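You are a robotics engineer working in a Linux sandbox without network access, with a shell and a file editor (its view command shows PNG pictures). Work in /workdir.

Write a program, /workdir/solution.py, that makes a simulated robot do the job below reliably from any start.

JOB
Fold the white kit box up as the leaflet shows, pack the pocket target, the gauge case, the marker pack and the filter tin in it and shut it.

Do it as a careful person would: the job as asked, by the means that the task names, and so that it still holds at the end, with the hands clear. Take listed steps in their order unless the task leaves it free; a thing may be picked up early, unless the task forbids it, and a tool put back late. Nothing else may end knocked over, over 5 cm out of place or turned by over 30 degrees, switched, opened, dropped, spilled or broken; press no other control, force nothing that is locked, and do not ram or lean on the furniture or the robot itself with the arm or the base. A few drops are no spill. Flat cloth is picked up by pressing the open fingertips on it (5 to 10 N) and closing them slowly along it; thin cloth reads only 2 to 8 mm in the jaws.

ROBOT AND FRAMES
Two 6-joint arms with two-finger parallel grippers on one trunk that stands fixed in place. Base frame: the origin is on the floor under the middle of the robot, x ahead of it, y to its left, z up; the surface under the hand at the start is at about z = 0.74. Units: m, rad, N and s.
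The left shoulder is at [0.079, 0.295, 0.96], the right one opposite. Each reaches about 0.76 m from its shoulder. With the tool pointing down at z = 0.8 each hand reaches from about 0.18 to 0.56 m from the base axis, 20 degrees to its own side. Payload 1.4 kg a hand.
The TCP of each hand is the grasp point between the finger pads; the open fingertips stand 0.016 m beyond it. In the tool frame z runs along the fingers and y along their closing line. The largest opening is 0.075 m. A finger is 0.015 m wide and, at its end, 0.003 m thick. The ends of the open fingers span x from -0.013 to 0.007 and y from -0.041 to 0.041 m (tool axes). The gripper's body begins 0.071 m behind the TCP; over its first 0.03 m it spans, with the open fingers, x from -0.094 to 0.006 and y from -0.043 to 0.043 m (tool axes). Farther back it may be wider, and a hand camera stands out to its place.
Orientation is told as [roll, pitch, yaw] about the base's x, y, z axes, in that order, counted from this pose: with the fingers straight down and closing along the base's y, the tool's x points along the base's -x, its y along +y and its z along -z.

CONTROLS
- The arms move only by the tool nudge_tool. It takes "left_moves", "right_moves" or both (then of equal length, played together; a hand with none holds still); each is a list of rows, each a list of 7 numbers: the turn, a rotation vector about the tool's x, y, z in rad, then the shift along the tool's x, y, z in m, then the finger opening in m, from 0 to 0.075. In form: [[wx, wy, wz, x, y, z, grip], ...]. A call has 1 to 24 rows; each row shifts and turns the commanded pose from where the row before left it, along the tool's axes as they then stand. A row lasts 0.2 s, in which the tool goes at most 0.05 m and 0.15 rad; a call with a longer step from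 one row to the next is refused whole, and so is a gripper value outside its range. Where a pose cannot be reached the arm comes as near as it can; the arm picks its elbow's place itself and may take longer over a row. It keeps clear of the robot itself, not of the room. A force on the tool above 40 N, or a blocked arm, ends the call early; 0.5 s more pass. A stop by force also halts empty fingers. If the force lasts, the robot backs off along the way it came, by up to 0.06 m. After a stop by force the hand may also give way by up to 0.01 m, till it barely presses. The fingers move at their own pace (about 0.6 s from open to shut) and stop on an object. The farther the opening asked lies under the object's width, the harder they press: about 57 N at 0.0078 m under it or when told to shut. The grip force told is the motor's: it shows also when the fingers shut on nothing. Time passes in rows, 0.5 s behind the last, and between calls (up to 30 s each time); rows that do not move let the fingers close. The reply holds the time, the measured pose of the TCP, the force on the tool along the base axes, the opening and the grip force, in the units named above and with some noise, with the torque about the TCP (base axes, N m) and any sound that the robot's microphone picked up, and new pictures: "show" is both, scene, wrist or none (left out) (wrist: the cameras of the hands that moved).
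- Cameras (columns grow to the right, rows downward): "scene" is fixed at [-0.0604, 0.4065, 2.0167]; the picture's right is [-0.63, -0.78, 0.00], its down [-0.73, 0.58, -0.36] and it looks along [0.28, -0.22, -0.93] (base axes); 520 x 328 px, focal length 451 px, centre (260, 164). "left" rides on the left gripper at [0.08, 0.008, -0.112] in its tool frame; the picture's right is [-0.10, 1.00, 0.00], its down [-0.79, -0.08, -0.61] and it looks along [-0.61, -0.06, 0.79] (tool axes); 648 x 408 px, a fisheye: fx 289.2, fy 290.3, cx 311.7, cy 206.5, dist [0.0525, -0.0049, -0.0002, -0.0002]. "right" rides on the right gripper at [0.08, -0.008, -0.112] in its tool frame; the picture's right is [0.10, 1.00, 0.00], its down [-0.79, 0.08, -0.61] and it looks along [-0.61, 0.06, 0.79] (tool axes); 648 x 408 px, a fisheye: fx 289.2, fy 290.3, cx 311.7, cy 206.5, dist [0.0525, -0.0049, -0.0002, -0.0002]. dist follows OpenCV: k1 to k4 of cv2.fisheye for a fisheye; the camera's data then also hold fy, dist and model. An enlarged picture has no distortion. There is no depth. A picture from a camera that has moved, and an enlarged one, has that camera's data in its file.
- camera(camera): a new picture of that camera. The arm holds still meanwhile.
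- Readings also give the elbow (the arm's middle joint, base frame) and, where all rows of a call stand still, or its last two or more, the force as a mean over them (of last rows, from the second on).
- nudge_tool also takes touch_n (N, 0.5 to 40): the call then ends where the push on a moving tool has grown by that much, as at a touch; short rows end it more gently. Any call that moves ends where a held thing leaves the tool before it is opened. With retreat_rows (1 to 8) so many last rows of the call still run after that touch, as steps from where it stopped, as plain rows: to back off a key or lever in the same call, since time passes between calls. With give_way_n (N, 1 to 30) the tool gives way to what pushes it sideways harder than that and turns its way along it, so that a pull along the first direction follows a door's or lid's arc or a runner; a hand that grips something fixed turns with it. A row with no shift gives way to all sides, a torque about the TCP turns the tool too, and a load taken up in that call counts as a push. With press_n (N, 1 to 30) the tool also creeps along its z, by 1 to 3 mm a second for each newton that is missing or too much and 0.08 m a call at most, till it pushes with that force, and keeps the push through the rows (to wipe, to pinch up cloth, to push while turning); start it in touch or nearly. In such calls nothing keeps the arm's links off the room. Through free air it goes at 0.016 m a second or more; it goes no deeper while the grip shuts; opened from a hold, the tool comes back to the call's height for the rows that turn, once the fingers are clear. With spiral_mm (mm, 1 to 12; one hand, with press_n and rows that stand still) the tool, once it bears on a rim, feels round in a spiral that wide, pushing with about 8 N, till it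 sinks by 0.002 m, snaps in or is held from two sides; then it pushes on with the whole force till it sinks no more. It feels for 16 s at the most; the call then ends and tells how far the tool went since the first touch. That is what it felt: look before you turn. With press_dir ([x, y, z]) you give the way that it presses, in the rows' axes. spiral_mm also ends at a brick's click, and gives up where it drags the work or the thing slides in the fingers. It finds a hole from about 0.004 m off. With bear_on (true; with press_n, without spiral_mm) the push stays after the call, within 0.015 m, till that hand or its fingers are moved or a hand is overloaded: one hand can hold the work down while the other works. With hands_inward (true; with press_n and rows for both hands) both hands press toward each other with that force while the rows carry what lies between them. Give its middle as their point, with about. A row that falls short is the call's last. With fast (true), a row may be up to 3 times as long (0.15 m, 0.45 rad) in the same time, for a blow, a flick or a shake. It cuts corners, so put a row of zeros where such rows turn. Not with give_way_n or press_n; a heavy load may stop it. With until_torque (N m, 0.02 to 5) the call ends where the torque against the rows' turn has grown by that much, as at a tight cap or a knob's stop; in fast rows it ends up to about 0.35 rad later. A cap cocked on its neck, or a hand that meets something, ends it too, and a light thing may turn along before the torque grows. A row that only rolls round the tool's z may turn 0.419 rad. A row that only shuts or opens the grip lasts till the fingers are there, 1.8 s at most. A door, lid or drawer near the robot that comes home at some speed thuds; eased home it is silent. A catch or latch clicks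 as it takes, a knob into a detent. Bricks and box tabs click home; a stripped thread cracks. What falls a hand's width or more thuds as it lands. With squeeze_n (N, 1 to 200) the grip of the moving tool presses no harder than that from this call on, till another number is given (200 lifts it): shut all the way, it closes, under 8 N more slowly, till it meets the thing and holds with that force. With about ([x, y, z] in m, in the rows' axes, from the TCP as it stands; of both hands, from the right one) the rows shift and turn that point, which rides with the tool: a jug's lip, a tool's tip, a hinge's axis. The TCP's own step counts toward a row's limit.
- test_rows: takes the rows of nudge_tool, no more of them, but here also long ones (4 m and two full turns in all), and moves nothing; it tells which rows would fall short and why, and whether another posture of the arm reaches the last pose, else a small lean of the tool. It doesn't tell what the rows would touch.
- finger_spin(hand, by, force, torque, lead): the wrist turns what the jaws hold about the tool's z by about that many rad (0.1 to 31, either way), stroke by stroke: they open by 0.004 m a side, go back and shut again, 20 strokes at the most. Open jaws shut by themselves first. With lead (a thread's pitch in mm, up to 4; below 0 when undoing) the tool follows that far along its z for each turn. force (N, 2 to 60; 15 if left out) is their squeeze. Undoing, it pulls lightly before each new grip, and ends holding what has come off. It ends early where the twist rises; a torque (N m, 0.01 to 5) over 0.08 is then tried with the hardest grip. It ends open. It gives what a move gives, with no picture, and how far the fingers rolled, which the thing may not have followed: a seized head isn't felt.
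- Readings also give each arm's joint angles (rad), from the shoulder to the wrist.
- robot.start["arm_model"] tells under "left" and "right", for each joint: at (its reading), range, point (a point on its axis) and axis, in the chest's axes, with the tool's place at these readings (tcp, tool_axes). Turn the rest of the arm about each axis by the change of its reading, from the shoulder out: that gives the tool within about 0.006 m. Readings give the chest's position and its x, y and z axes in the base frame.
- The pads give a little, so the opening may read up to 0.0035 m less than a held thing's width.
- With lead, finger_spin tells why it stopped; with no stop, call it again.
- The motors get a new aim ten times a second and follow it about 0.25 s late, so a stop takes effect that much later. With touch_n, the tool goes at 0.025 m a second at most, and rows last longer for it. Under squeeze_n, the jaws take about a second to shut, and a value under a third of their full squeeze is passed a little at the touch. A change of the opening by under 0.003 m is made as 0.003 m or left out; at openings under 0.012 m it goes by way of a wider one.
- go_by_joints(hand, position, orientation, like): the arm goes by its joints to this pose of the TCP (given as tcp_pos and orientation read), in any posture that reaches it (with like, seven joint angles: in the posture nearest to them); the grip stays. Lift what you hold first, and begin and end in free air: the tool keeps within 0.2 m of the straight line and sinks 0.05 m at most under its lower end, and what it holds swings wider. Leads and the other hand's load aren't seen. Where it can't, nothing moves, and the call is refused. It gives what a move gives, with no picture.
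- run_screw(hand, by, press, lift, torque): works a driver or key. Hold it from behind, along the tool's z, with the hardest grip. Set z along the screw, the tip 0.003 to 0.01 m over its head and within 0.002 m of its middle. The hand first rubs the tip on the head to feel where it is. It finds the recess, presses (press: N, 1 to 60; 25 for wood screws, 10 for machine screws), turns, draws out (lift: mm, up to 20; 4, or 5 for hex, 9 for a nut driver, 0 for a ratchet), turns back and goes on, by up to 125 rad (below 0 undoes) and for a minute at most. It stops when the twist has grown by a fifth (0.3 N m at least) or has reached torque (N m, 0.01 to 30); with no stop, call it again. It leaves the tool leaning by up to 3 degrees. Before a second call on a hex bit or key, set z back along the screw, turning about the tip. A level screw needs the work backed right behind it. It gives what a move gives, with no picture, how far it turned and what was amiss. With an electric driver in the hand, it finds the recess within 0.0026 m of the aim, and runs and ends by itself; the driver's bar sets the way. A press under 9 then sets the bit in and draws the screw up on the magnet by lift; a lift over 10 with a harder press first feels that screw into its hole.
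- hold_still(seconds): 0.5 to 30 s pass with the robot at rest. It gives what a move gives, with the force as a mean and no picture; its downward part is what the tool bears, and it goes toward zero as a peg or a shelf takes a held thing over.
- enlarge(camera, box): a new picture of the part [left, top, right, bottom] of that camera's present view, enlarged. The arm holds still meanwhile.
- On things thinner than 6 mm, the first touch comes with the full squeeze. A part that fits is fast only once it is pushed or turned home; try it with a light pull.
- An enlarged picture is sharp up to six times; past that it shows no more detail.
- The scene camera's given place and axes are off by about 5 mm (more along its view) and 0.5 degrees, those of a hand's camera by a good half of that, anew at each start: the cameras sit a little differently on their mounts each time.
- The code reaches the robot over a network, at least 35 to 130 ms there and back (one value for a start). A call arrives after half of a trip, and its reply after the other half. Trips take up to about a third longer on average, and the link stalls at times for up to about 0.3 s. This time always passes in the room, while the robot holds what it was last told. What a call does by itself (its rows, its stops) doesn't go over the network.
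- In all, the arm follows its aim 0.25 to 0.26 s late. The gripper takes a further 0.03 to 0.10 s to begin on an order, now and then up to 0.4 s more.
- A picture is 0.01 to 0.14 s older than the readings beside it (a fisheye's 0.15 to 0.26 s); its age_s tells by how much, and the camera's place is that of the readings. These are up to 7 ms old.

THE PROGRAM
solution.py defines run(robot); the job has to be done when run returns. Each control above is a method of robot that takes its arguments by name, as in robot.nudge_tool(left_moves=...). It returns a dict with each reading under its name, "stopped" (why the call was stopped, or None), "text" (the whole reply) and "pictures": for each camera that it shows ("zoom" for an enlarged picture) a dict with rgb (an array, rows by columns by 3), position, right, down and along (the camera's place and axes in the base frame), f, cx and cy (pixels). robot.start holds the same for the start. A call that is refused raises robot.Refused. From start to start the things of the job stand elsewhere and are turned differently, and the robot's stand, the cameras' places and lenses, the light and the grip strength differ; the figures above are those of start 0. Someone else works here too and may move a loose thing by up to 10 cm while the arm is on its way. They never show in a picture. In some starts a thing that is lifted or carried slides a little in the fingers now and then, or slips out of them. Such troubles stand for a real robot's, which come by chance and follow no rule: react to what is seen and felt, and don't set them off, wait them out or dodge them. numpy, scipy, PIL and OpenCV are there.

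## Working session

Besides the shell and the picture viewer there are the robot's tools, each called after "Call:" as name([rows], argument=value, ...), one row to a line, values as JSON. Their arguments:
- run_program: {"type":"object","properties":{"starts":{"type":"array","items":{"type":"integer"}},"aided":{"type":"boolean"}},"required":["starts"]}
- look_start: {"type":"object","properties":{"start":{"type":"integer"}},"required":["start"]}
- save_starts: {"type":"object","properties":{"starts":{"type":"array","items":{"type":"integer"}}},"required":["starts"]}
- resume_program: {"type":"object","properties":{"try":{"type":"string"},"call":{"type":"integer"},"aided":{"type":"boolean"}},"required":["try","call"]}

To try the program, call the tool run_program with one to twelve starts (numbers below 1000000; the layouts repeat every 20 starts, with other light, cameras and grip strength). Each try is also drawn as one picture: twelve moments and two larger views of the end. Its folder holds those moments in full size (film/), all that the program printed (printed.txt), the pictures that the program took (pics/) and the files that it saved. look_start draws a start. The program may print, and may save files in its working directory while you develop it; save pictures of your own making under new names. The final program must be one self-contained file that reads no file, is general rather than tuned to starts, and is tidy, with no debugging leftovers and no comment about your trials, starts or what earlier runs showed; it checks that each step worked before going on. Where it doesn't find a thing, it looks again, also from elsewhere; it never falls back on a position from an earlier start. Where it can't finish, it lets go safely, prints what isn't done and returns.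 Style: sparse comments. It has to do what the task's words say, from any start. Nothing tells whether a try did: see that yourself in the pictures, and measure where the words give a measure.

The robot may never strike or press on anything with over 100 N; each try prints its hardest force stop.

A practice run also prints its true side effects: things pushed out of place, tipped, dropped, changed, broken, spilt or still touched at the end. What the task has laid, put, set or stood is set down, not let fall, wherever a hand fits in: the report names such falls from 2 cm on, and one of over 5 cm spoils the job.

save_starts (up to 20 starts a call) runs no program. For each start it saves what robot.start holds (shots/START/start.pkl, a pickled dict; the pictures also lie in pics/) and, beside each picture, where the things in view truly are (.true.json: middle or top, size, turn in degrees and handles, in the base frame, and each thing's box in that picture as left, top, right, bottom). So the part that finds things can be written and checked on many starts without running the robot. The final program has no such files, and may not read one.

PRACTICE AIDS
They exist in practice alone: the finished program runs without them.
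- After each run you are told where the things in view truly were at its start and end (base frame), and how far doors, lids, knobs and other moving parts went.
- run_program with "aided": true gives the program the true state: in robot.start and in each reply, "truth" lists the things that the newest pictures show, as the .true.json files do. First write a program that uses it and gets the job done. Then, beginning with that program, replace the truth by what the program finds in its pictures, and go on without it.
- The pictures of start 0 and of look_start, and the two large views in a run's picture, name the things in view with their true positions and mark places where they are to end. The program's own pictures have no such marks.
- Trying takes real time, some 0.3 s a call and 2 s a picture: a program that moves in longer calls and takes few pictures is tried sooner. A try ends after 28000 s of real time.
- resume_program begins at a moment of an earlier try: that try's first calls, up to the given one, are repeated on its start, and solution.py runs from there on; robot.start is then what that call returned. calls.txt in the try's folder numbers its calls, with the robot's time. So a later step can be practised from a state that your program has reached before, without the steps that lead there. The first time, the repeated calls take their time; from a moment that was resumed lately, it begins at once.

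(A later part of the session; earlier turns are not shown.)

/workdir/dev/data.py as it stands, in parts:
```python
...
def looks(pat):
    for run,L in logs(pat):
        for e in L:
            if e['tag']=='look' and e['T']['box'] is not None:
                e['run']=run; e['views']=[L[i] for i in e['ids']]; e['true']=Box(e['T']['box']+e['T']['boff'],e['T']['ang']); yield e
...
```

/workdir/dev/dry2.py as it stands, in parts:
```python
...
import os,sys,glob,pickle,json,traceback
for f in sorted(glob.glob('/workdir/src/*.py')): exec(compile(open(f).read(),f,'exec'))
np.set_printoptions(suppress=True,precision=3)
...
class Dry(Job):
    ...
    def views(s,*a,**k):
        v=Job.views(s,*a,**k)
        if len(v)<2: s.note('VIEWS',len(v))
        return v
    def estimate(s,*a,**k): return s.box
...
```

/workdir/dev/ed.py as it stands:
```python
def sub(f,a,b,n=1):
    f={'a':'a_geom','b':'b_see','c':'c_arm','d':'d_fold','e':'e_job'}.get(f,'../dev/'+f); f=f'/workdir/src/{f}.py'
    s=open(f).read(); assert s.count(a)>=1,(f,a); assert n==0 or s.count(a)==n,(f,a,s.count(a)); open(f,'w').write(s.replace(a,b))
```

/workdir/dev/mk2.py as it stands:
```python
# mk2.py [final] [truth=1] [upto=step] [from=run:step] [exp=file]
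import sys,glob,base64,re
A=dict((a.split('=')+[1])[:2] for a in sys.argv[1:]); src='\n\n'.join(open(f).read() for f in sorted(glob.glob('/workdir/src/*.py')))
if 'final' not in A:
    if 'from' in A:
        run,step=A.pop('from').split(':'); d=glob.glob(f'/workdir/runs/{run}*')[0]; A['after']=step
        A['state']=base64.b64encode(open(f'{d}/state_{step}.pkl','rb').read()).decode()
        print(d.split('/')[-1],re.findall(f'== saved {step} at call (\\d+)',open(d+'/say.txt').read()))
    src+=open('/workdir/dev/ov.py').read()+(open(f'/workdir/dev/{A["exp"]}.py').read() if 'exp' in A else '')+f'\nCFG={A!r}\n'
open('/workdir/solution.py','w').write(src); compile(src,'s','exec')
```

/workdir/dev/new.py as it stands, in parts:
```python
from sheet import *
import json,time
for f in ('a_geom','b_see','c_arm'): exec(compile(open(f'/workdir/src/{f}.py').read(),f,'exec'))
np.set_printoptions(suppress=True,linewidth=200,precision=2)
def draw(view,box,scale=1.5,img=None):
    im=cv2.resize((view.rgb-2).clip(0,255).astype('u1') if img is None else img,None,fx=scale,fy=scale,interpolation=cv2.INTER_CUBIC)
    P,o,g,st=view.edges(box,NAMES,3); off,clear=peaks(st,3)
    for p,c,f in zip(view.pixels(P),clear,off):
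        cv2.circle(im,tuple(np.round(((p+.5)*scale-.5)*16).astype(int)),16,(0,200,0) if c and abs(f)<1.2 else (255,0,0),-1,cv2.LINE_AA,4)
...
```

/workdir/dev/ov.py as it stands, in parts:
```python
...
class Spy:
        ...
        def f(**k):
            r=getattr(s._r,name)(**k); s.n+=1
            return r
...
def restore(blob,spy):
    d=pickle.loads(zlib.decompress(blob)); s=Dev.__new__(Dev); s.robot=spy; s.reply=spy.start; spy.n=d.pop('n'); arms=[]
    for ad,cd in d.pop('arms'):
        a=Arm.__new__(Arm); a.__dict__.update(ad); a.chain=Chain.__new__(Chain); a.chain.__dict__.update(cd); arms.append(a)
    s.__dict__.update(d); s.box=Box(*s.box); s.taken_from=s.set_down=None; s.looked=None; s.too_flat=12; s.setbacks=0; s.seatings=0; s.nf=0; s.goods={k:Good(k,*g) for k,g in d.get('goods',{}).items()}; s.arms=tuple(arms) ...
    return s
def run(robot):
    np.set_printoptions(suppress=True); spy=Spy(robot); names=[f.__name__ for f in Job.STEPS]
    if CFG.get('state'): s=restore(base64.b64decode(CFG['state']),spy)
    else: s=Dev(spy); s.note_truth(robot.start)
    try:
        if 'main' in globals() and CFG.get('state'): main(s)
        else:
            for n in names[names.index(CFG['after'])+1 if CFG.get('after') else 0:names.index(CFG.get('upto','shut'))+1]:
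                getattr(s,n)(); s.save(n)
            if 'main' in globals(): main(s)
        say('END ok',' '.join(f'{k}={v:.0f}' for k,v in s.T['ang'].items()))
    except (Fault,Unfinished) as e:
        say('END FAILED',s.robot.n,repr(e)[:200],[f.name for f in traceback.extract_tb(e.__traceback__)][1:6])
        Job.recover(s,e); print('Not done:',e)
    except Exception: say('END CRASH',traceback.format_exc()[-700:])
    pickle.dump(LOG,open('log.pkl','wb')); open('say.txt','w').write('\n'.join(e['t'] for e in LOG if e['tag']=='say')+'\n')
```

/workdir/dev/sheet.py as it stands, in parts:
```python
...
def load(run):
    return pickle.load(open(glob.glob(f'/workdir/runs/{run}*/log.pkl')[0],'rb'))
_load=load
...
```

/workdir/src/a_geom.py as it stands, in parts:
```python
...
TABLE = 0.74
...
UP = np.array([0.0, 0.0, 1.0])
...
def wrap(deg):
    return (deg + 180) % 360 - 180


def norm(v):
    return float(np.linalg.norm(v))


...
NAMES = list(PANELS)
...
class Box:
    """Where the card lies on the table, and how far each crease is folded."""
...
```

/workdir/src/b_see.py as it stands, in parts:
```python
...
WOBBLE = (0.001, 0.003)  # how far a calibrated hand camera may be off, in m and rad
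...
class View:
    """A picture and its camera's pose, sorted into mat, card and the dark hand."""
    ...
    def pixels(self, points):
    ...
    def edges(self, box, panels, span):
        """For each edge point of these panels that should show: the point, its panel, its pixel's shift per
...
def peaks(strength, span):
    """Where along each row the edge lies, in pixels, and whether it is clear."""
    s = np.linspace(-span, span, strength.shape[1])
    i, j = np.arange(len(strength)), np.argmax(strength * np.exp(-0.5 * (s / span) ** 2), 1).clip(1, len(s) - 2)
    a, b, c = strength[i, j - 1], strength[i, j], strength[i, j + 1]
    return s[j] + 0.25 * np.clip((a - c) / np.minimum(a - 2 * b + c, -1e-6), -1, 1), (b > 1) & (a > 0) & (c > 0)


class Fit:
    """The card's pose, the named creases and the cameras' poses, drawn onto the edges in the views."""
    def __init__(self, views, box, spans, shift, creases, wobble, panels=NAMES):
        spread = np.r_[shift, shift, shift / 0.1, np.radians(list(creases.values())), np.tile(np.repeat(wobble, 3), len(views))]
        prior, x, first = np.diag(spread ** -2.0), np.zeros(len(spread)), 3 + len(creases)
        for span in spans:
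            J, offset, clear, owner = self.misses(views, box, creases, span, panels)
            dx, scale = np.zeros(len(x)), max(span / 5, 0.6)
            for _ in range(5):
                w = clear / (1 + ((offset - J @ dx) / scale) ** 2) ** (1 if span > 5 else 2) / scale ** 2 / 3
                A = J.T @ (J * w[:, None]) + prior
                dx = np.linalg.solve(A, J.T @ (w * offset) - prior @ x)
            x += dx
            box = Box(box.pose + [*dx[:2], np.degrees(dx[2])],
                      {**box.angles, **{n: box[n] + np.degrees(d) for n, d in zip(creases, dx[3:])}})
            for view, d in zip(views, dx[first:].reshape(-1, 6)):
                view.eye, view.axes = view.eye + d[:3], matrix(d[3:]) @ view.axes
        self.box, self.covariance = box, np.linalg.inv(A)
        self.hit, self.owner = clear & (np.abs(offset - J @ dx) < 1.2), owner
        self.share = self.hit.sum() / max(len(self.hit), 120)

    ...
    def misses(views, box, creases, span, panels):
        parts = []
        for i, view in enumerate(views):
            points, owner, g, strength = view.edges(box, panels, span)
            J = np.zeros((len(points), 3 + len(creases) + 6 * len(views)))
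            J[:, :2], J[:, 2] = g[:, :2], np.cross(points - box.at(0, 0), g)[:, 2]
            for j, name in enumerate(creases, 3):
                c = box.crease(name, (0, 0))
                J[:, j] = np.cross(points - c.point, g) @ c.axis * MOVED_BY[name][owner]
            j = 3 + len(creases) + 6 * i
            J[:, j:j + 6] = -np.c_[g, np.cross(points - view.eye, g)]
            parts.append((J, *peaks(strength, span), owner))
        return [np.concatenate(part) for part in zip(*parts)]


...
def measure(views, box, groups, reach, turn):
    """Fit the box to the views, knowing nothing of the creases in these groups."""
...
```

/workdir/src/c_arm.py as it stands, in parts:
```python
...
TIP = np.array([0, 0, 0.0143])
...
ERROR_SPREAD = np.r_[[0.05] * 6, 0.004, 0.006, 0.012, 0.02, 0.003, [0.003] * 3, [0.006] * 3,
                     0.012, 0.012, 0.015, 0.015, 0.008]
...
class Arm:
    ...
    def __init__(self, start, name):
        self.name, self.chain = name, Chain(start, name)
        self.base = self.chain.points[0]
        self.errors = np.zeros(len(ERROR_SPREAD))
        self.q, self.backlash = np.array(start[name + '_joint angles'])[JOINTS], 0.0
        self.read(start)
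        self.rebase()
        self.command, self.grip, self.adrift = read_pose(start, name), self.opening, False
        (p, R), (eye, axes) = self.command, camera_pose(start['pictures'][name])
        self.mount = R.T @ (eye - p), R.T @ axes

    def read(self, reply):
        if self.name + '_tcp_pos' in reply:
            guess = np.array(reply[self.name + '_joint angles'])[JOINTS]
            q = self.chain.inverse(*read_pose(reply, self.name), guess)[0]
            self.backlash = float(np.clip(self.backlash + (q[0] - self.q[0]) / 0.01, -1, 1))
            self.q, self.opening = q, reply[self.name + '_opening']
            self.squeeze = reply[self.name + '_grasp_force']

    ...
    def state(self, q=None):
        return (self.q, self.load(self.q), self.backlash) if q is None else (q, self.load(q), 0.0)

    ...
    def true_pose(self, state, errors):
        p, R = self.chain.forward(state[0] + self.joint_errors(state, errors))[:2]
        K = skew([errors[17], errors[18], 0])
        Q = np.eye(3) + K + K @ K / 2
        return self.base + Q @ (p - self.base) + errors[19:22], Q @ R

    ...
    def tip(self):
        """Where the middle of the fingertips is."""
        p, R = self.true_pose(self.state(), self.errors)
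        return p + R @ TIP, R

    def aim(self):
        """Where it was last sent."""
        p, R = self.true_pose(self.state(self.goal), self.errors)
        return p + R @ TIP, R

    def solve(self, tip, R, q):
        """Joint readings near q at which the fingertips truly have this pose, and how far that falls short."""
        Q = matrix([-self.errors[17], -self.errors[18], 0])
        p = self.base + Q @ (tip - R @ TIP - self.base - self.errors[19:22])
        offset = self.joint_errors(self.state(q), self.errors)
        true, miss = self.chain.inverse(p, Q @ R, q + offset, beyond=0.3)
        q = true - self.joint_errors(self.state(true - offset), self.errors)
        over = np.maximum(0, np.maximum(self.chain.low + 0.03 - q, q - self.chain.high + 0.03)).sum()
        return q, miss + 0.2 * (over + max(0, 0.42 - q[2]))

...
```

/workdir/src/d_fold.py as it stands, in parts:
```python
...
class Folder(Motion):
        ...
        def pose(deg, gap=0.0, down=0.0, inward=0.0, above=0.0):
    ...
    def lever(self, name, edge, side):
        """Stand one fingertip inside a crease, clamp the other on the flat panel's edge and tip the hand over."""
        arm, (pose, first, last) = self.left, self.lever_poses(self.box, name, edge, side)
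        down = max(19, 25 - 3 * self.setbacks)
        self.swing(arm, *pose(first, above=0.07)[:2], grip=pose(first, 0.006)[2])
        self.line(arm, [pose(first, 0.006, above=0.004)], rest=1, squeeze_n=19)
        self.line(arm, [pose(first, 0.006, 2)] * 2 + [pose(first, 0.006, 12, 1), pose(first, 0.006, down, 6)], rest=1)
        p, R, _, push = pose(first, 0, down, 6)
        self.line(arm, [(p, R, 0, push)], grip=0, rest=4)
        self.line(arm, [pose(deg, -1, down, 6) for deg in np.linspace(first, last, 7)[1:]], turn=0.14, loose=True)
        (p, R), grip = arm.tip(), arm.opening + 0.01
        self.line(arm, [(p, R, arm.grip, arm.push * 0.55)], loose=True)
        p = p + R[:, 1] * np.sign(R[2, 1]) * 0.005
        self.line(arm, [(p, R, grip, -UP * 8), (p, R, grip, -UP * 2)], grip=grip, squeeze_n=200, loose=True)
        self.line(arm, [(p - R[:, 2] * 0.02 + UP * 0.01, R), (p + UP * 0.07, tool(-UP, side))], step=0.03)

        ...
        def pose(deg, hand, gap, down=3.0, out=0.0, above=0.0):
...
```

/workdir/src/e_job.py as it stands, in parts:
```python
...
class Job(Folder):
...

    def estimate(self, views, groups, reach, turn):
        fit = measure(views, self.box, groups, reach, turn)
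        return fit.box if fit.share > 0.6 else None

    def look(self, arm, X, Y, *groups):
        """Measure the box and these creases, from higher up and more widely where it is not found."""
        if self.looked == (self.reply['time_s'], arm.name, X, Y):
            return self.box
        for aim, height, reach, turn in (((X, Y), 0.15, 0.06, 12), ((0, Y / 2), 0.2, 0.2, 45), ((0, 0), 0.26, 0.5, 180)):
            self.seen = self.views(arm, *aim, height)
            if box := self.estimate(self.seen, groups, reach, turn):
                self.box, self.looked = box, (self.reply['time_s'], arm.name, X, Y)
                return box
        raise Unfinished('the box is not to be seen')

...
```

```bash
cd /workdir/dev; cat off.py | head -60; cat z3.py | head -40
```

```text
import pickle,glob,numpy as np
G={}
exec('\n'.join(open(f'/workdir/dev/{p}.py').read() for p in ['head','kin','model','track','arm','move','job','dbg','e3']),G)
globals().update(G); np.set_printoptions(suppress=True,linewidth=200,precision=2)
def state(run,name):
    d=pickle.load(open(glob.glob(f'/workdir/runs/{run}*/state_{name}.pkl')[0],'rb')); s=Exp.__new__(Exp); d.pop('n'); arms=d.pop('arms'); chs=d.pop('chs'); s.__dict__.update(d); s.arms={}
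    for h in arms:
        a=s.arms[h]=Arm.__new__(Arm); a.__dict__.update(arms[h]); a.ch=Chain.__new__(Chain); a.ch.__dict__.update(chs[h])
    return s
def relook(s): s.call('camera',camera='scene'); s.look()
def lean(s,lam,psi):
    R=tool(s.D(0,-np.sin(np.radians(lam)),-np.cos(np.radians(lam))),s.D(-1,0))
    return rv(-R[:,1]*np.radians(psi)*np.sign(np.cross(-R[:,1],R[:,2])@s.D(1,0)))@R
def push(s,phi,S=135.,N=1.2,V=0.,gap=0.):
    b=min(phi,90); d=27*np.tan(np.radians(max(0,67-phi)))+np.interp(phi,(100,150),(5,3))+gap
    p,R=s.on('lid',0,134.7+S,-d,back=b,lid=phi-b)
    return p,lean(s,np.interp(phi,(100,160),(35,25)),25),0.,R[:,2]*N-UP*V
def goods(s):
    return {t['name']:t for t in s.last.get('truth',[]) if t['name'] in ('pocket target','gauge case','marker pack','filter tin')}
Exp.G={'pocket target':[.343,-.234,.752],'gauge case':[.343,-.31,.754],'marker pack':[.447,-.234,.753],'filter tin':[.447,-.31,.753]}
def pack(s):
    h='right'; a=s.arms[h]; R=ry(-20)@R0
    for name,(X,Y) in (('pocket target',(-40,35)),('gauge case',(-40,-27)),('marker pack',(44,35)),('filter tin',(44,-27))):
        p=np.array(s.G[name]); s.swing(h,p+UP*.07,R,grip=.066,rest=1,show='wrist')
        for k in range(4):
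            say(name,goods(s)[name]['centre'],s.tip(h)[0]*1e3,s.last['time_s'])
            p=np.array(goods(s)[name]['centre']); p[2]=.744+.005
            s.line(h,[(p+UP*.04,R,.06)],rest=1,show='wrist'); say(name,goods(s)[name]['centre'],s.last['time_s'])
            s.line(h,[(p+UP*.022,R,.06)],rest=1,show='wrist'); say(name,goods(s)[name]['centre'],s.last['time_s'])
            if np.linalg.norm((goods(s)[name]['centre']-p)[:2])<.003: break
        s.line(h,[(p,R)],rest=1); s.line(h,[(p,R,0.)],grip=0,rest=5,squeeze_n=20)
        q=s.W(X,Y,8.5); Q=s.RB()@R
        s.line(h,[(p+UP*.075,R),(q+UP*.075,Q),(q+UP*.01,Q),(q,Q)],step=.025,rest=2); stf(s,h,f'put {name} {a.opening}')
        s.line(h,[(q,Q,a.opening+.012)],grip=a.opening+.012,rest=2); s.line(h,[(q+UP*.075,Q)],squeeze_n=200)
    s.park(h); relook(s); say([s.B(np.array(t['centre'])) for t in goods(s).values()]); s.save('packed')
def main(s):
    h='left'; k='right'; relook(s); Rp=lean(s,-30,15); S=110
    def left(phi,N,H):
        p,R,g,F=push(s,phi,S,N); return p,R,g,F-s.D(0,H)
    s.line(h,[push(s,157,60,2.7),left(157,1.5,0),left(160,1.5,0)],rest=1,step=.006); s.call('camera',camera='scene'); stf(s,h,'110')
    s.line(k,[(s.W(0,-120,86),Rp)],rest=1); off=np.zeros(3); lo=np.zeros(3)
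    def both(phi,N,Y,Z,H,n=1):
        nonlocal off,lo
        for i in range(n):
            w=left(phi,N,H*.35)
            s.play({h:s.plan(h,[(w[0]+lo,*w[1:])],step=.004,rest=1),k:s.plan(k,[(s.W(0,Y,Z)+off,Rp,0,s.D(0,H))],step=.006,rest=1)})
            e=s.W(0,Y,Z)-s.tip(k)[0]; off+=e*np.r_[.8,.8,.6]; el=(w[0]-s.tip(h)[0])[2]; lo+=UP*.6*el
            s.call('camera',camera='scene'); stf(s,k,f'paddle {bx(s)}'); stf(s,h,'   left')
            if np.linalg.norm(e)<.003: break
```

```bash
cd /workdir/dev; cat > rl.py <<'E'
import pickle,glob,sys,numpy as np,cv2
G={'__name__':'x'}
exec('\n\n'.join(open(f).read() for f in sorted(glob.glob('/workdir/src/*.py'))),G); globals().update({k:v for k,v in G.items() if k!='__name__'})
np.set_printoptions(suppress=True,linewidth=200,precision=2)
def load(run): return pickle.load(open(glob.glob(f'/workdir/runs/{run}*/log.pkl')[0],'rb'))
def mkview(e):
    return View({**e['pic'],'rgb':cv2.imdecode(e['pic']['rgb'],1)},e['eye'].copy(),e['axes'].copy())
def draw(e,v,box,span=3):
    im=cv2.imdecode(e['pic']['rgb'],1)[...,::-1].copy()
    pts,own,g,st=v.edges(box,NAMES,span); off,clear=peaks(st,span); uv=v.pixels(pts)
    for p,o,c in zip(uv,off,clear): cv2.circle(im,tuple(int(round(x)) for x in p),1,(0,255,0) if c and abs(o)<1.5 else (255,0,0) if c else (0,0,255),-1)
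    return im
E
cat > w1.py <<'E'
from rl import *
L=load('115_start147'); looks=[e for e in L if e['tag']=='look']
for e in looks[-4:]:
    vs=[mkview(L[i]) for i in e['ids']]; box=Box(*e['prior']); f=measure(vs,box,*e['args'])
    print(e['n'],e['args'],f.share,f.hit.sum(),f.box.pose,e['T']['box']+e['T']['boff'],{n:round(f.box[n]) for n in ('back','lid','flap','wingL','wingR')},e['T']['ang'])
e=looks[-3]; tb=Box(e['T']['box']+e['T']['boff'],e['T']['ang'])
vs=[mkview(L[i]) for i in e['ids']]
cv2.imwrite('/tmp/a.png',np.vstack([np.hstack([draw(L[i],v,tb) for i,v in zip(e['ids'][:2],vs)]),np.hstack([draw(L[e['ids'][2]],vs[2],tb),cv2.cvtColor((vs[0].mat*120+vs[0].dark*60).astype('u1'),cv2.COLOR_GRAY2BGR)])]))
E
python3 w1.py
```

```text
327 (('back lid', 'flap'), 0.06, 12) 0.5843989769820972 457 [0.39 0.07 0.71] [0.39 0.07 0.37] {'back': 1, 'lid': 0, 'flap': 68, 'wingL': 97, 'wingR': 99} {'flap': 66.8, 'back': -0.0, 'bearR': 88.2, 'sideR': 90.0, 'wingL': 94.7, 'bearL': 88.0, 'sideL': 88.8, 'lid': 0.0, 'front': 89.5, 'wingR': 96.8, 'fearR': 89.6, 'top': 81.0, 'fearL': 89.6, 'inner': 97.9}
349 (('back lid',), 0.06, 12) 0.40203850509626277 355 [0.39 0.07 0.58] [0.39 0.07 0.37] {'back': 44, 'lid': -4, 'flap': 50, 'wingL': 99, 'wingR': 98} {'flap': 50.3, 'back': 39.9, 'bearR': 89.6, 'sideR': 90.0, 'wingL': 94.7, 'bearL': 89.6, 'sideL': 88.8, 'lid': -0.3, 'front': 89.5, 'wingR': 96.8, 'fearR': 89.6, 'top': 81.0, 'fearL': 89.6, 'inner': 98.1}
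352 (('back lid',), 0.2, 45) 0.384703196347032 337 [0.39 0.07 0.76] [0.39 0.07 0.37] {'back': 43, 'lid': -2, 'flap': 50, 'wingL': 98, 'wingR': 98} {'flap': 50.3, 'back': 39.9, 'bearR': 89.6, 'sideR': 90.0, 'wingL': 94.7, 'bearL': 89.6, 'sideL': 88.8, 'lid': -0.3, 'front': 89.5, 'wingR': 96.8, 'fearR': 89.6, 'top': 81.0, 'fearL': 89.6, 'inner': 98.1}
355 (('back lid',), 0.5, 180) 0.3852097130242826 349 [0.39 0.07 0.55] [0.39 0.07 0.37] {'back': 42, 'lid': -2, 'flap': 50, 'wingL': 98, 'wingR': 98} {'flap': 50.3, 'back': 39.9, 'bearR': 89.6, 'sideR': 90.0, 'wingL': 94.7, 'bearL': 89.6, 'sideL': 88.8, 'lid': -0.3, 'front': 89.5, 'wingR': 96.8, 'fearR': 89.6, 'top': 81.0, 'fearL': 89.6, 'inner': 98.1}
```

View /tmp/a.png

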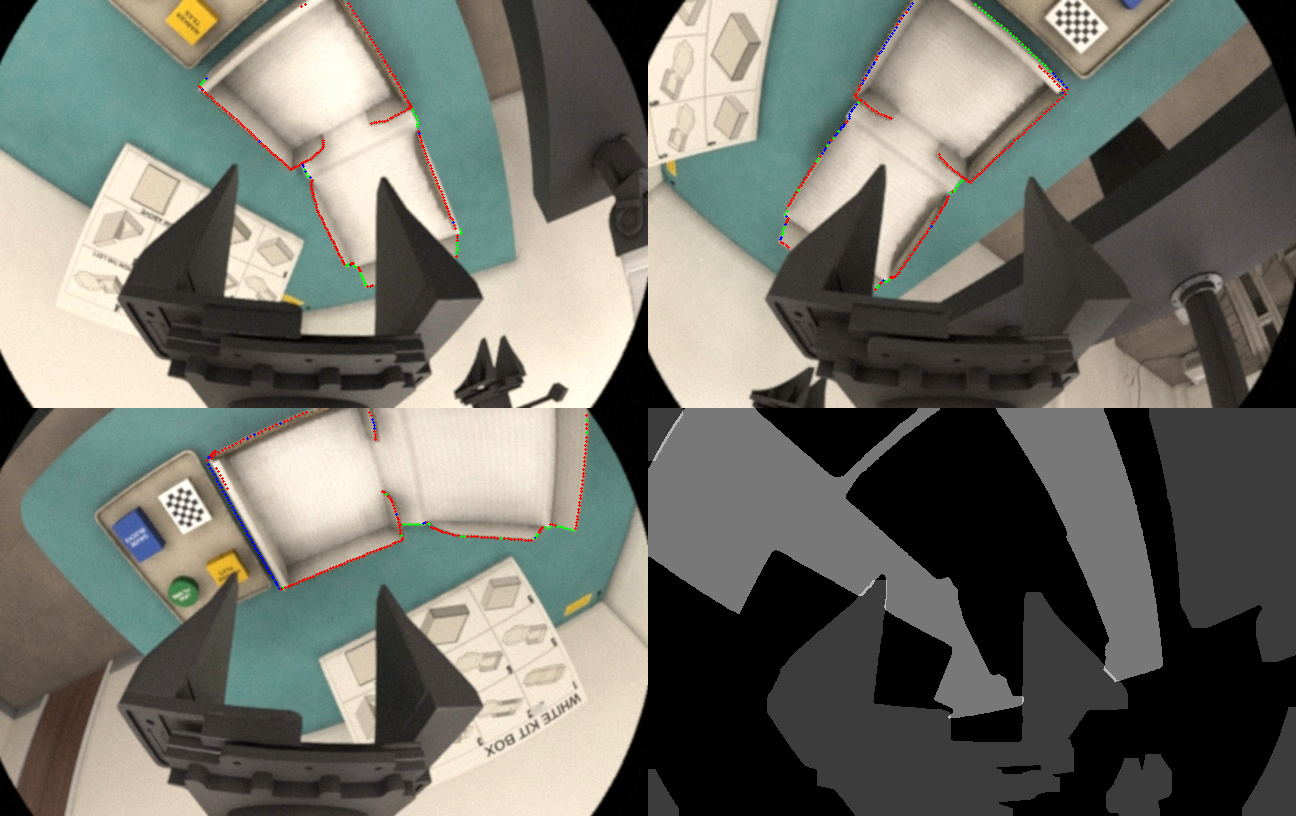

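```bash
cd /workdir/runs/115_start147; ls; ls pics | wc -l; ls pics | tail -5; df -h /workdir | tail -1; nproc; cd ../../dev; python3 - <<'E'
from rl import *
L=load('115_start147'); V=[e for e in L if e['tag']=='view']; print(len(V),[(e['n'],e['arm']) for e in V[-3:]], [(e['n'],e['arm']) for e in V[:3]])
E
```

```text
calls.txt
film
film.png
log.pkl
pics
printed.txt
say.txt
solution.py
state_ears.pkl
state_front_wall.pkl
state_lid_creases.pkl
state_sides.pkl
state_survey.pkl
state_turn_round.pkl
226
406_right.png
407_right.json
407_right.png
408_right.json
408_right.png
/dev/vda        252G  6.2G   75G   8% /
2
110 [(353, 'right'), (354, 'right'), (355, 'right')] [(3, 'left'), (4, 'left'), (5, 'left')]
```

```bash
cd /workdir/dev; cat >> rl.py <<'E'
def load(run):
    d=glob.glob(f'/workdir/runs/{run}*')[0]; L=pickle.load(open(d+'/log.pkl','rb')); V=[e for e in L if e['tag']=='view']
    P=sorted(p for p in glob.glob(d+'/pics/*.png') if not p.split('/')[-1].startswith('000'))
    assert len(P)==len(V),(len(P),len(V))
    for e,p in zip(V,P): e['png']=p
    return L
def mkview(e): return View({**e['pic'],'rgb':cv2.imread(e['png'])[...,::-1]},e['eye'].copy(),e['axes'].copy())
E
cat > w2.py <<'E'
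from rl import *
import os
from multiprocessing import Pool
def one(d):
    try: L=load(d)
    except Exception as x: return d+' '+repr(x)
    out={}
    for e in L:
        if e['tag']!='look': continue
        vs=[mkview(L[i]) for i in e['ids']]; tb=Box(e['T']['box']+e['T']['boff'],e['T']['ang'])
        f=Fit(vs,Box(*e['got']) if 'got' in e else tb,(3,2),0.003,{},WOBBLE)
        k=e['where'].split('.')[-1]+vs[0].lens.get('x','')+L[e['ids'][0]]['arm'][0]; out.setdefault(k,[]).append(f.share)
    return d+' '+' '.join(f'{k}:{min(v)*100:.0f}' for k,v in out.items())
with Pool(2) as p:
    for r in p.map(one,[os.path.basename(d) for d in sorted(glob.glob('/workdir/runs/115*')+glob.glob('/workdir/runs/109*'))]): print(r)
E
OMP_NUM_THREADS=1 OPENBLAS_NUM_THREADS=1 python3 w2.py
```

```text
109_start120 AssertionError((144, 138))
109_start122 AssertionError((153, 150))
109_start124 AssertionError((139, 136))
109_start126 AssertionError((159, 153))
109_start129 AssertionError((169, 163))
109_start130 AssertionError((174, 162))
109_start131 AssertionError((138, 132))
109_start133 AssertionError((144, 138))
109_start134 AssertionError((135, 132))
109_start135 AssertionError((153, 147))
109_start136 AssertionError((126, 123))
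109_start137 AssertionError((132, 129))
115_start140 AssertionError((145, 139))
115_start141 AssertionError((150, 144))
115_start143 AssertionError((146, 140))
115_start145 AssertionError((139, 136))
115_start147 bring_nearl:100 sidel:90 placel:85 earl:89 frontl:74 tuckl:68 backl:74 backr:39
115_start148 AssertionError((152, 149))
115_start152 AssertionError((156, 153))
115_start158 AssertionError((163, 160))
115_start159 AssertionError((147, 141))
115_start164 AssertionError((146, 140))
115_start166 AssertionError((153, 150))
115_start169 AssertionError((137, 131))
```

```bash
cd /workdir/dev; python3 - <<'E'
s=open('rl.py').read()
s=s.replace('''    assert len(P)==len(V),(len(P),len(V))
    for e,p in zip(V,P): e['png']=p
''','''    import json
    pos=np.array([json.load(open(p[:-3]+'json')).get('position',[9,9,9]) for p in P])
    k=0
    for e in V:
        while np.abs(pos[k]-e['pic']['position']).max()>2e-4 or e['arm'] not in P[k]: k+=1
        e['png']=P[k]; k+=1
''')
open('rl.py','w').write(s)
E
OMP_NUM_THREADS=1 OPENBLAS_NUM_THREADS=1 python3 w2.py
```

```text
109_start120 bring_nearl:100 sidel:95 placel:95 earl:95 frontl:83 tuckl:83 backl:83 backr:77 lidr:77
109_start122 bring_nearl:100 sidel:94 placel:92 earl:93 frontl:88 tuckl:81 backl:86 backr:68 lidr:71
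109_start124 bring_nearl:99 sidel:95 placel:93 earl:94 frontl:86 tuckl:82 backl:83 backr:85
109_start126 bring_nearl:99 sidel:87 placel:86 earl:89 frontl:83 tuckl:77 backl:82 backr:84 lidr:77
109_start129 bring_nearl:100 sidel:95 placel:93 earl:94 frontl:87 tuckl:84 backl:85 backr:73
109_start130 bring_nearl:100 sidel:97 placel:93 earl:96 frontl:87 tuckl:88 backl:85 backr:90 lidr:81
109_start131 bring_nearl:100 sidel:95 placel:94 earl:98 frontl:89 tuckl:88 backl:87 backr:87 lidr:80
109_start133 bring_nearl:100 sidel:97 placel:91 earl:95 frontl:88 tuckl:89 backl:85 backr:73 lidr:76
109_start134 bring_nearl:99 sidel:97 placel:93 earl:96 frontl:87 tuckl:85 backl:86 backr:85 lidr:80
109_start135 bring_nearl:100 sidel:95 placel:95 earl:96 frontl:87 tuckl:82 backl:87 backr:76 lidr:77
109_start136 bring_nearl:100 sidel:98 earl:96 frontl:89 placel:94 tuckl:88 backl:88 backr:84 lidr:81
109_start137 bring_nearl:100 sidel:92 earl:89 frontl:80 placel:89 tuckl:80 backl:79 backr:70 lidr:73
115_start140 bring_nearl:100 sidel:90 placel:89 earl:92 frontl:81 tuckl:77 backl:81 backr:88 putr:85 lidr:54
115_start141 bring_nearl:99 sidel:91 placel:88 earl:92 frontl:82 tuckl:70 backl:75 backr:82 putr:81 lidr:79
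115_start143 bring_nearl:100 sidel:92 placel:92 earl:97 frontl:84 tuckl:88 backl:86 backr:69 putr:68 lidr:77
115_start145 bring_nearl:99 sidel:97 earl:96 frontl:87 placel:95 tuckl:85 backl:87 backr:85 putr:85 lidr:79
115_start147 bring_nearl:100 sidel:90 placel:85 earl:89 frontl:74 tuckl:68 backl:74 backr:39
115_start148 bring_nearl:100 sidel:97 placel:95 earl:96 frontl:87 tuckl:84 backl:84 backr:78 putr:76 lidr:80
115_start152 bring_nearl:100 sidel:97 earl:96 frontl:86 placel:95 tuckl:89 backl:87 backr:88 putr:85 lidr:78
115_start158 bring_nearl:100 sidel:98 placel:95 earl:97 frontl:91 tuckl:90 backl:87 backr:73 putr:75 lidr:78
115_start159 bring_nearl:100 sidel:97 earl:97 frontl:72 placel:94 tuckl:89 backl:85 backr:63 putr:86 lidr:80
115_start164 bring_nearl:100 sidel:86 placel:89 earl:93 frontl:84 tuckl:79
115_start166 bring_nearl:100 sidel:96 placel:95 earl:97 frontl:90 tuckl:88 backl:87 backr:62 putr:62 lidr:68
115_start169 bring_nearl:100 sidel:95 earl:92 frontl:84 placel:92 tuckl:81 backl:85 backr:67 putr:71 lidr:72
```

```bash
cd /workdir/dev; cat > w3.py <<'E'
from rl import *
import os
for d in ('115_start147','115_start166','115_start159','115_start140','115_start152','115_start141'):
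    L=load(d); E=[e for e in L if e['tag']=='look']
    for e in ([e for e in E if L[e['ids'][0]]['arm']=='right'][0],E[-1],[e for e in E if 'tuck' in e['where']][-1]):
        vs=[mkview(L[i]) for i in e['ids']]; tb=Box(e['T']['box']+e['T']['boff'],e['T']['ang'])
        f=Fit(vs,Box(*e['got']) if 'got' in e else tb,(4,3,2),0.003,{},WOBBLE); on=[];off=[];dist=[]
        for v in vs:
            p,o,g,st=v.edges(f.box,NAMES,12); hi=(p[:,2]>TABLE+.03); m=st.shape[1]//2
            on.append(st[hi,m-2:m+3].max(1)); off.append(st[hi,m-20:m-15].max(1)); dist.append(np.linalg.norm(p[hi]-v.eye,axis=1))
        on,off,dist=map(np.concatenate,(on,off,dist))
        print(d[-3:],e['where'][-5:],L[e['ids'][0]]['arm'],f'{f.share:.2f} dist {np.median(dist):.2f}','on',np.percentile(on,[10,25,50,75]),'off',np.percentile(off,[50,75,90]))
E
python3 w3.py
```

```text
147 .back right 0.40 dist 0.37 on [0.17 0.57 0.92 1.49] off [-0.03  0.07  0.17]
147 .back right 0.38 dist 0.39 on [0.18 0.64 0.95 1.43] off [-0.02  0.09  0.2 ]
147 .tuck left 0.68 dist 0.30 on [0.19 0.8  1.44 2.08] off [-0.02  0.07  0.16]
166 .back right 0.62 dist 0.38 on [0.41 0.77 1.29 1.83] off [-0.    0.15  0.33]
166 t.lid right 0.75 dist 0.36 on [0.14 1.77 2.79 3.09] off [0.01 0.08 0.16]
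166 .tuck left 0.89 dist 0.29 on [1.15 1.61 2.79 3.73] off [-0.01  0.04  0.13]
159 .back right 0.80 dist 0.37 on [0.27 1.3  1.77 2.49] off [-0.04  0.07  0.19]
159 t.lid right 0.80 dist 0.34 on [0.19 2.43 3.47 3.95] off [0.02 0.09 0.14]
159 .tuck left 0.90 dist 0.30 on [1.27 1.83 2.72 3.75] off [-0.    0.06  0.14]
140 .back right 0.85 dist 0.37 on [1.01 1.41 1.92 2.53] off [-0.    0.1   0.22]
140 t.lid right 0.54 dist 0.35 on [-0.48 -0.02  2.09  3.53] off [0.08 0.51 1.89]
140 .tuck left 0.77 dist 0.30 on [0.52 1.04 1.74 2.43] off [-0.01  0.1   0.2 ]
152 .back right 0.88 dist 0.37 on [0.97 1.45 1.94 2.61] off [0.01 0.16 0.34]
152 t.lid right 0.78 dist 0.35 on [0.28 2.27 3.3  3.95] off [0.03 0.13 0.23]
152 .tuck left 0.91 dist 0.29 on [1.22 1.65 2.7  3.7 ] off [-0.    0.12  0.27]
141 .back right 0.82 dist 0.37 on [0.86 1.23 1.66 2.32] off [-0.04  0.06  0.18]
141 t.lid right 0.79 dist 0.35 on [0.18 2.03 3.2  3.77] off [0.01 0.07 0.11]
141 .tuck left 0.71 dist 0.29 on [0.36 0.89 1.47 2.16] off [-0.01  0.06  0.14]
```

```bash
cd /workdir/dev; grep "^look" ../runs/115_start140/say.txt | tail -3; cat > w4.py <<'E'
from rl import *
import os,sys
from multiprocessing import Pool
def one(d):
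    L=load(d); out={}; bad=[]
    for e in L:
        if e['tag']!='look' or not any(k in e['where'] for k in sys.argv[2].split(',')): continue
        vs=[mkview(L[i]) for i in e['ids']]; tb=Box(e['T']['box']+e['T']['boff'],e['T']['ang'])
        f=measure(vs,Box(*e['prior']),*e['args']); b=f.box; dp=b.pose-tb.pose; dp[2]=wrap(dp[2])
        k=e['where'].split('.')[-1][:4]+L[e['ids'][0]]['arm'][0]; names=[n for g in e['args'][0] for n in g.split()]
        err={n:b[n]-tb[n] for n in names}
        if 'lid' in err: err={'bl':err['lid']+err['back'],**{n:v for n,v in err.items() if n=='flap'}}
        out.setdefault(k,[]).append((f.share,norm(dp[:2])*1e3,max([abs(v) for v in err.values()]+[0])))
    return d[-3:]+' '+' '.join(f'{k}:{min(x[0] for x in v)*100:.0f}/{max(x[1] for x in v):.0f}/{max(x[2] for x in v):.0f}' for k,v in out.items())
with Pool(2) as p:
    for r in p.map(one,['115_start'+k for k in sys.argv[1].split(',')],1): print(r)
E
export OMP_NUM_THREADS=1 OPENBLAS_NUM_THREADS=1; time python3 w4.py 147,166,159,140,141,169 side,ear,front,tuck,back,put,lid.,shut
PYTHONPATH=. python3 - <<'E'
from ed import sub
sub('b','''        ridge = (np.minimum(cool[:, :-12], cool[:, 12:]) - cool[:, 6:-6]) / 0.04
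''','''        faint = np.minimum(1, 0.22 / np.linalg.norm(points - self.eye, axis=1))[:, None]
        ridge = (np.minimum(cool[:, :-12], cool[:, 12:]) - cool[:, 6:-6]) / (0.04 * faint)
''')
E
time python3 w4.py 147,166,159,140,141,169 side,ear,front,tuck,back,put,lid.,shut
```

```text
look 432 pack.put [380 69 -2]  0.7s ERR [-0 3 0] top-7 inner+8
look 435 shut.lid [380 68 -2]  5.8s ERR [0 2 0] top-7 inner+8
look 471 shut.lid [380 74 -2] back=89 lid=94 4.9s ERR [0 9 -0] top-6 inner+8 back+50 flap-34
147 brinl:100/0/0 sidel:90/1/1 placl:96/0/1 earl:89/1/2 fronl:74/1/2 tuckl:68/4/2 backl:73/3/2 backr:53/6/1
166 brinl:100/2/0 sidel:96/3/1 placl:99/2/1 earl:97/2/1 fronl:90/2/1 tuckl:88/2/3 backl:86/0/1 backr:62/2/0 putr:62/2/0 lidr:66/2/2
159 brinl:100/1/0 sidel:97/2/1 earl:97/2/1 fronl:72/2/1 tuckl:88/3/2 backl:85/1/1 backr:86/2/0 putr:86/1/0 lidr:80/3/1
140 brinl:100/0/0 sidel:90/1/1 placl:97/2/1 earl:92/2/2 fronl:81/2/3 tuckl:77/2/2 backl:81/1/2 backr:87/1/0 putr:85/3/0 lidr:73/9/50
141 brinl:99/1/0 sidel:90/1/2 placl:97/1/1 earl:92/1/2 fronl:84/1/1 tuckl:70/2/2 backl:74/0/1 backr:82/1/2 putr:81/3/0 lidr:79/3/1
169 brinl:100/1/0 sidel:95/1/2 earl:92/2/2 fronl:83/3/1 tuckl:81/1/2 backl:85/1/2 backr:66/1/0 putr:71/2/0 lidr:72/2/49
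147 brinl:100/0/0 sidel:94/1/1 placl:98/0/1 earl:92/1/2 fronl:83/1/2 tuckl:76/4/2 backl:79/3/3 backr:76/3/0
166 brinl:100/2/0 sidel:96/3/1 placl:99/2/1 earl:97/2/1 fronl:91/2/1 tuckl:89/2/3 backl:87/0/1 backr:78/2/0 putr:77/3/0 lidr:77/2/2
159 brinl:100/1/0 sidel:98/2/1 earl:97/2/1 fronl:73/2/1 tuckl:89/3/2 backl:86/1/1 backr:90/2/0 putr:90/1/0 lidr:80/3/1
140 brinl:100/0/0 sidel:93/1/1 placl:98/2/1 earl:93/2/2 fronl:86/2/25 tuckl:82/2/2 backl:83/1/2 backr:92/1/0 putr:89/3/0 lidr:73/9/50
141 brinl:99/1/0 sidel:96/1/2 placl:98/1/1 earl:94/1/2 fronl:86/1/1 tuckl:79/2/2 backl:79/0/2 backr:87/1/2 putr:86/3/0 lidr:79/3/1
169 brinl:100/1/0 sidel:97/1/2 earl:93/2/2 fronl:86/3/1 tuckl:87/1/2 backl:88/1/2 backr:83/1/0 putr:85/2/0 lidr:81/2/49
real	2m54.818s
user	5m33.347s
sys	0m0.400s

real	3m28.425s
user	6m38.627s
sys	0m0.541s
```

```bash
cd /workdir/dev; cat > w5.py <<'E'
from rl import *
L=load('115_start140')
for e in L:
    if e['tag']=='look' and 'front' in e['where']:
        vs=[mkview(L[i]) for i in e['ids']]; tb=Box(e['T']['box']+e['T']['boff'],e['T']['ang']); f=measure(vs,Box(*e['prior']),*e['args'])
        print(e['n'],f.share,[(n,round(f.box[n]),round(tb[n]),round(Box(*e['got'])[n])) for n in ('front','top','inner')])
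E
python3 w5.py; PYTHONPATH=. python3 -c "
from ed import sub
sub('b','np.minimum(1, 0.22 /','np.minimum(1, 0.27 /')"; python3 w5.py; export OMP_NUM_THREADS=1 OPENBLAS_NUM_THREADS=1; python3 w4.py 147,166,169,143 back,put
```

```text
183 0.9255441008018328 [('front', 0, 0, 0), ('top', 0, 0, 0), ('inner', 0, 0, 0)]
195 0.9089874857792947 [('front', 1, 0, 1), ('top', 0, 1, 0), ('inner', 10, 12, 10)]
207 0.9092996555683123 [('front', 0, 0, 0), ('top', 4, 2, 4), ('inner', 15, 17, 15)]
225 0.882420091324201 [('front', 45, 44, 45), ('top', 7, 3, 7), ('inner', 43, 48, 44)]
251 0.8624595469255664 [('front', 89, 89, 89), ('top', 64, 88, 81), ('inner', 90, 91, 100)]
183 0.9072164948453608 [('front', 0, 0, 0), ('top', 0, 0, 0), ('inner', 0, 0, 0)]
195 0.89419795221843 [('front', 1, 0, 1), ('top', 0, 1, 0), ('inner', 10, 12, 10)]
207 0.8897818599311137 [('front', 0, 0, 0), ('top', 4, 2, 4), ('inner', 15, 17, 15)]
225 0.8677309007981756 [('front', 45, 44, 45), ('top', 7, 3, 7), ('inner', 44, 48, 44)]
251 0.8338709677419355 [('front', 89, 89, 89), ('top', 64, 88, 81), ('inner', 90, 91, 100)]
147 backl:76/3/3 backr:71/3/0
166 backl:87/0/1 backr:75/2/0 putr:73/2/0
169 backl:87/1/2 backr:81/1/0 putr:82/2/0
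143 backl:86/1/2 backr:79/3/0 putr:77/2/0
```

```bash
cd /workdir/dev; PYTHONPATH=. python3 - <<'E'
from ed import sub
sub('b','np.minimum(1, 0.27 /','np.minimum(1, 0.25 /')
sub('e','''    def estimate(self, views, groups, reach, turn):
        fit = measure(views, self.box, groups, reach, turn)
        return fit.box if fit.share > 0.6 else None
''','''    def estimate(self, views, groups, reach, turn, share):
        fit = measure(views, self.box, groups, reach, turn)
        return fit.box if fit.share > share else None
''')
sub('e','''        for aim, height, reach, turn in (((X, Y), 0.15, 0.06, 12), ((0, Y / 2), 0.2, 0.2, 45), ((0, 0), 0.26, 0.5, 180)):
            self.seen = self.views(arm, *aim, height)
            if box := self.estimate(self.seen, groups, reach, turn):
''','''        for aim, height, *search in (((X, Y), 0.15, 0.06, 12, 0.6), ((0, Y / 2), 0.2, 0.2, 45, 0.5),
                                     ((0, 0), 0.26, 0.5, 180, 0.35)):
            self.seen = self.views(arm, *aim, height)
            if box := self.estimate(self.seen, groups, *search):
''')
sub('b','''        self.hit, self.owner = clear & (np.abs(offset - J @ dx) < 1.2), owner
''','''        self.hit = clear & (np.abs(offset - J @ dx) < 1.2)
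''')
sub('b','''            J, offset, clear, owner = self.misses(''','''            J, offset, clear = self.misses(''')
sub('b','''            parts.append((J, *peaks(strength, span), owner))''','''            parts.append((J, *peaks(strength, span)))''')
sub('c','''        self.errors = np.zeros(len(ERROR_SPREAD))
''','''        self.errors, self.droop = np.zeros(len(ERROR_SPREAD)), 0.0
''')
sub('c','''        p, R = self.true_pose(self.state(), self.errors)
        return p + R @ TIP, R
''','''        p, R = self.true_pose(self.state(), self.errors)
        return p + R @ TIP - UP * self.droop, R
''')
sub('c','''        p, R = self.true_pose(self.state(self.goal), self.errors)
        return p + R @ TIP, R
''','''        p, R = self.true_pose(self.state(self.goal), self.errors)
        return p + R @ TIP - UP * self.droop, R
''')
sub('c','''        p = self.base + Q @ (tip - R @ TIP - self.base - self.errors[19:22])''','''        p = self.base + Q @ (tip + UP * self.droop - R @ TIP - self.base - self.errors[19:22])''')
sub('d','''        down = max(19, 25 - 3 * self.setbacks)
''','''        down = max(19, np.interp(norm((pose(first)[0] - arm.base)[:2]), (0.25, 0.35), (21, 25)) - 3 * self.setbacks)
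        arm.droop = 0.0
''')
sub('d','''        p, R, _, push = pose(first, 0, down, 6)
''','''        arm.droop = np.clip(arm.tip()[0][2] - TABLE - 0.0015, 0, 0.005)  # the table was met sooner than expected
        p, R, _, push = pose(first, 0, down, 6)
''')
sub('ov',"a.__dict__.update(ad);","a.droop=0.; a.__dict__.update(ad);")
E
grep -n "estimate\|owner" dry2.py ../src/*.py | head -20; sed -i 's/f=measure(vs,Box(\*e\[.prior.\]),\*e\[.args.\])/f=measure(vs,Box(*e["prior"]),*e["args"][:3])/' w4.py w5.py; python3 mk2.py strict=10 from=115_start164:turn_round upto=lid_creases
```

```text
dry2.py:42:    def estimate(s,*a,**k): return s.box
../src/a_geom.py:233:    def cuts(self, eye, points, owner=None, reach=np.inf):
../src/a_geom.py:243:            if owner is not None:
../src/a_geom.py:244:                near &= owner != k
../src/b_see.py:146:            points, owner, g, strength = view.edges(box, panels, span)
../src/b_see.py:151:                J[:, j] = np.cross(points - c.point, g) @ c.axis * MOVED_BY[name][owner]
../src/e_job.py:92:    def estimate(self, views, groups, reach, turn, share):
../src/e_job.py:103:            if box := self.estimate(self.seen, groups, *search):
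115_start164 ['343']
```

Call:
resume_program(try="115_start164", call=343, aided=true)

```text
start 164: the program ran to its end; ended at 1072 s after 105 calls; force stops 4, the hardest at 40 N; side effects: none; picture: runs/116_start164/film.png
truly, at the start (base frame, m): white kit box middle [0.483, 0.223, 0.741], turned 173.0 degrees; pocket target middle [0.393, -0.184, 0.752], turned -90.0 degrees; white kit box inside top [0.483, 0.221, 0.743], turned 173.0 degrees; gauge case middle [0.393, -0.26, 0.754], turned -90.0 degrees; marker pack middle [0.497, -0.184, 0.753], turned -90.0 degrees; filter tin middle [0.497, -0.26, 0.753], turned -90.0 degrees; white kit box right back ear middle [0.355, 0.128, 0.741], turned to 0.0 degrees (shut 90.0, open 0.0); white kit box right lid wing middle [0.351, 0.018, 0.741], turned to 0.0 degrees (shut 90.0, open 0.0); white kit box back wall middle [0.469, 0.113, 0.741], turned to -0.0 degrees (shut 90.0, open 0.0); white kit box lid middle [0.456, 0.008, 0.741], turned to 0.0 degrees (shut 90.0, open 0.0); white kit box right side middle [0.368, 0.237, 0.741], turned to 0.0 degrees (shut 90.0, open 0.0); white kit box lid flap middle [0.443, -0.092, 0.741], turned to 0.0 degrees (shut 90.0, open 0.0); white kit box left lid wing middle [0.56, -0.008, 0.741], turned to 0.0 degrees (shut 90.0, open 0.0); white kit box left back ear middle [0.584, 0.099, 0.741], turned to 0.0 degrees (shut 90.0, open 0.0); white kit box right front ear middle [0.382, 0.349, 0.741], turned to -0.0 degrees (shut 90.0, open 0.0); white kit box left side middle [0.598, 0.209, 0.741], turned to 0.0 degrees (shut 90.0, open 0.0)
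truly, at the end (base frame, m): white kit box middle [0.379, 0.065, 0.742], turned 2.0 degrees; pocket target middle [0.393, -0.184, 0.752], turned -90.0 degrees; white kit box inside top [0.379, 0.067, 0.743], turned 2.0 degrees; gauge case middle [0.393, -0.26, 0.754], turned -90.0 degrees; marker pack middle [0.497, -0.184, 0.753], turned -90.0 degrees; filter tin middle [0.497, -0.26, 0.753], turned -90.0 degrees; white kit box lid flap middle [0.367, 0.371, 0.76], turned to 66.3 degrees (shut 90.0, open 0.0); white kit box left lid wing middle [0.283, 0.282, 0.76], turned to 89.3 degrees (shut 90.0, open 0.0); white kit box lid middle [0.371, 0.282, 0.741], turned to 0.0 degrees (shut 90.0, open 0.0); white kit box right lid wing middle [0.455, 0.288, 0.76], turned to 96.8 degrees (shut 90.0, open 0.0); white kit box back wall middle [0.375, 0.176, 0.742], turned to -0.0 degrees (shut 90.0, open 0.0); white kit box left back ear middle [0.311, 0.147, 0.766], turned to 87.8 degrees (shut 90.0, open 0.0); white kit box right back ear middle [0.44, 0.152, 0.765], turned to 88.0 degrees (shut 90.0, open 0.0); kit goods tray middle [0.445, -0.222, 0.746], turned -90.0 degrees; white kit box left side middle [0.287, 0.062, 0.766], turned to 89.2 degrees (shut 90.0, open 0.0); white kit box right side middle [0.47, 0.069, 0.766], turned to 90.0 degrees (shut 90.0, open 0.0)
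truly, parts that move: white kit box right back ear turns from 90 (shut) to 0 (open) degrees: 0 at the start, -78.8 to 154.8 on the way, 88 at the end; white kit box right lid wing turns from 90 (shut) to 0 (open) degrees: 0 at the start, 0 to 172 on the way, 96.8 at the end; white kit box back wall turns from 90 (shut) to 0 (open) degrees: -0 at the start, -1.1 to 0.3 on the way, -0 at the end; white kit box lid turns from 90 (shut) to 0 (open) degrees: 0 at the start, -0.3 to 0.5 on the way, 0 at the end; white kit box right side turns from 90 (shut) to 0 (open) degrees: 0 at the start, 0 to 163.1 on the way, 90 at the end; white kit box lid flap turns from 90 (shut) to 0 (open) degrees: 0 at the start, -0.1 to 127.4 on the way, 66.3 at the end; white kit box left lid wing turns from 90 (shut) to 0 (open) degrees: 0 at the start, 0 to 161.6 on the way, 89.3 at the end; white kit box left back ear turns from 90 (shut) to 0 (open) degrees: 0 at the start, -71.9 to 153 on the way, 87.8 at the end
```

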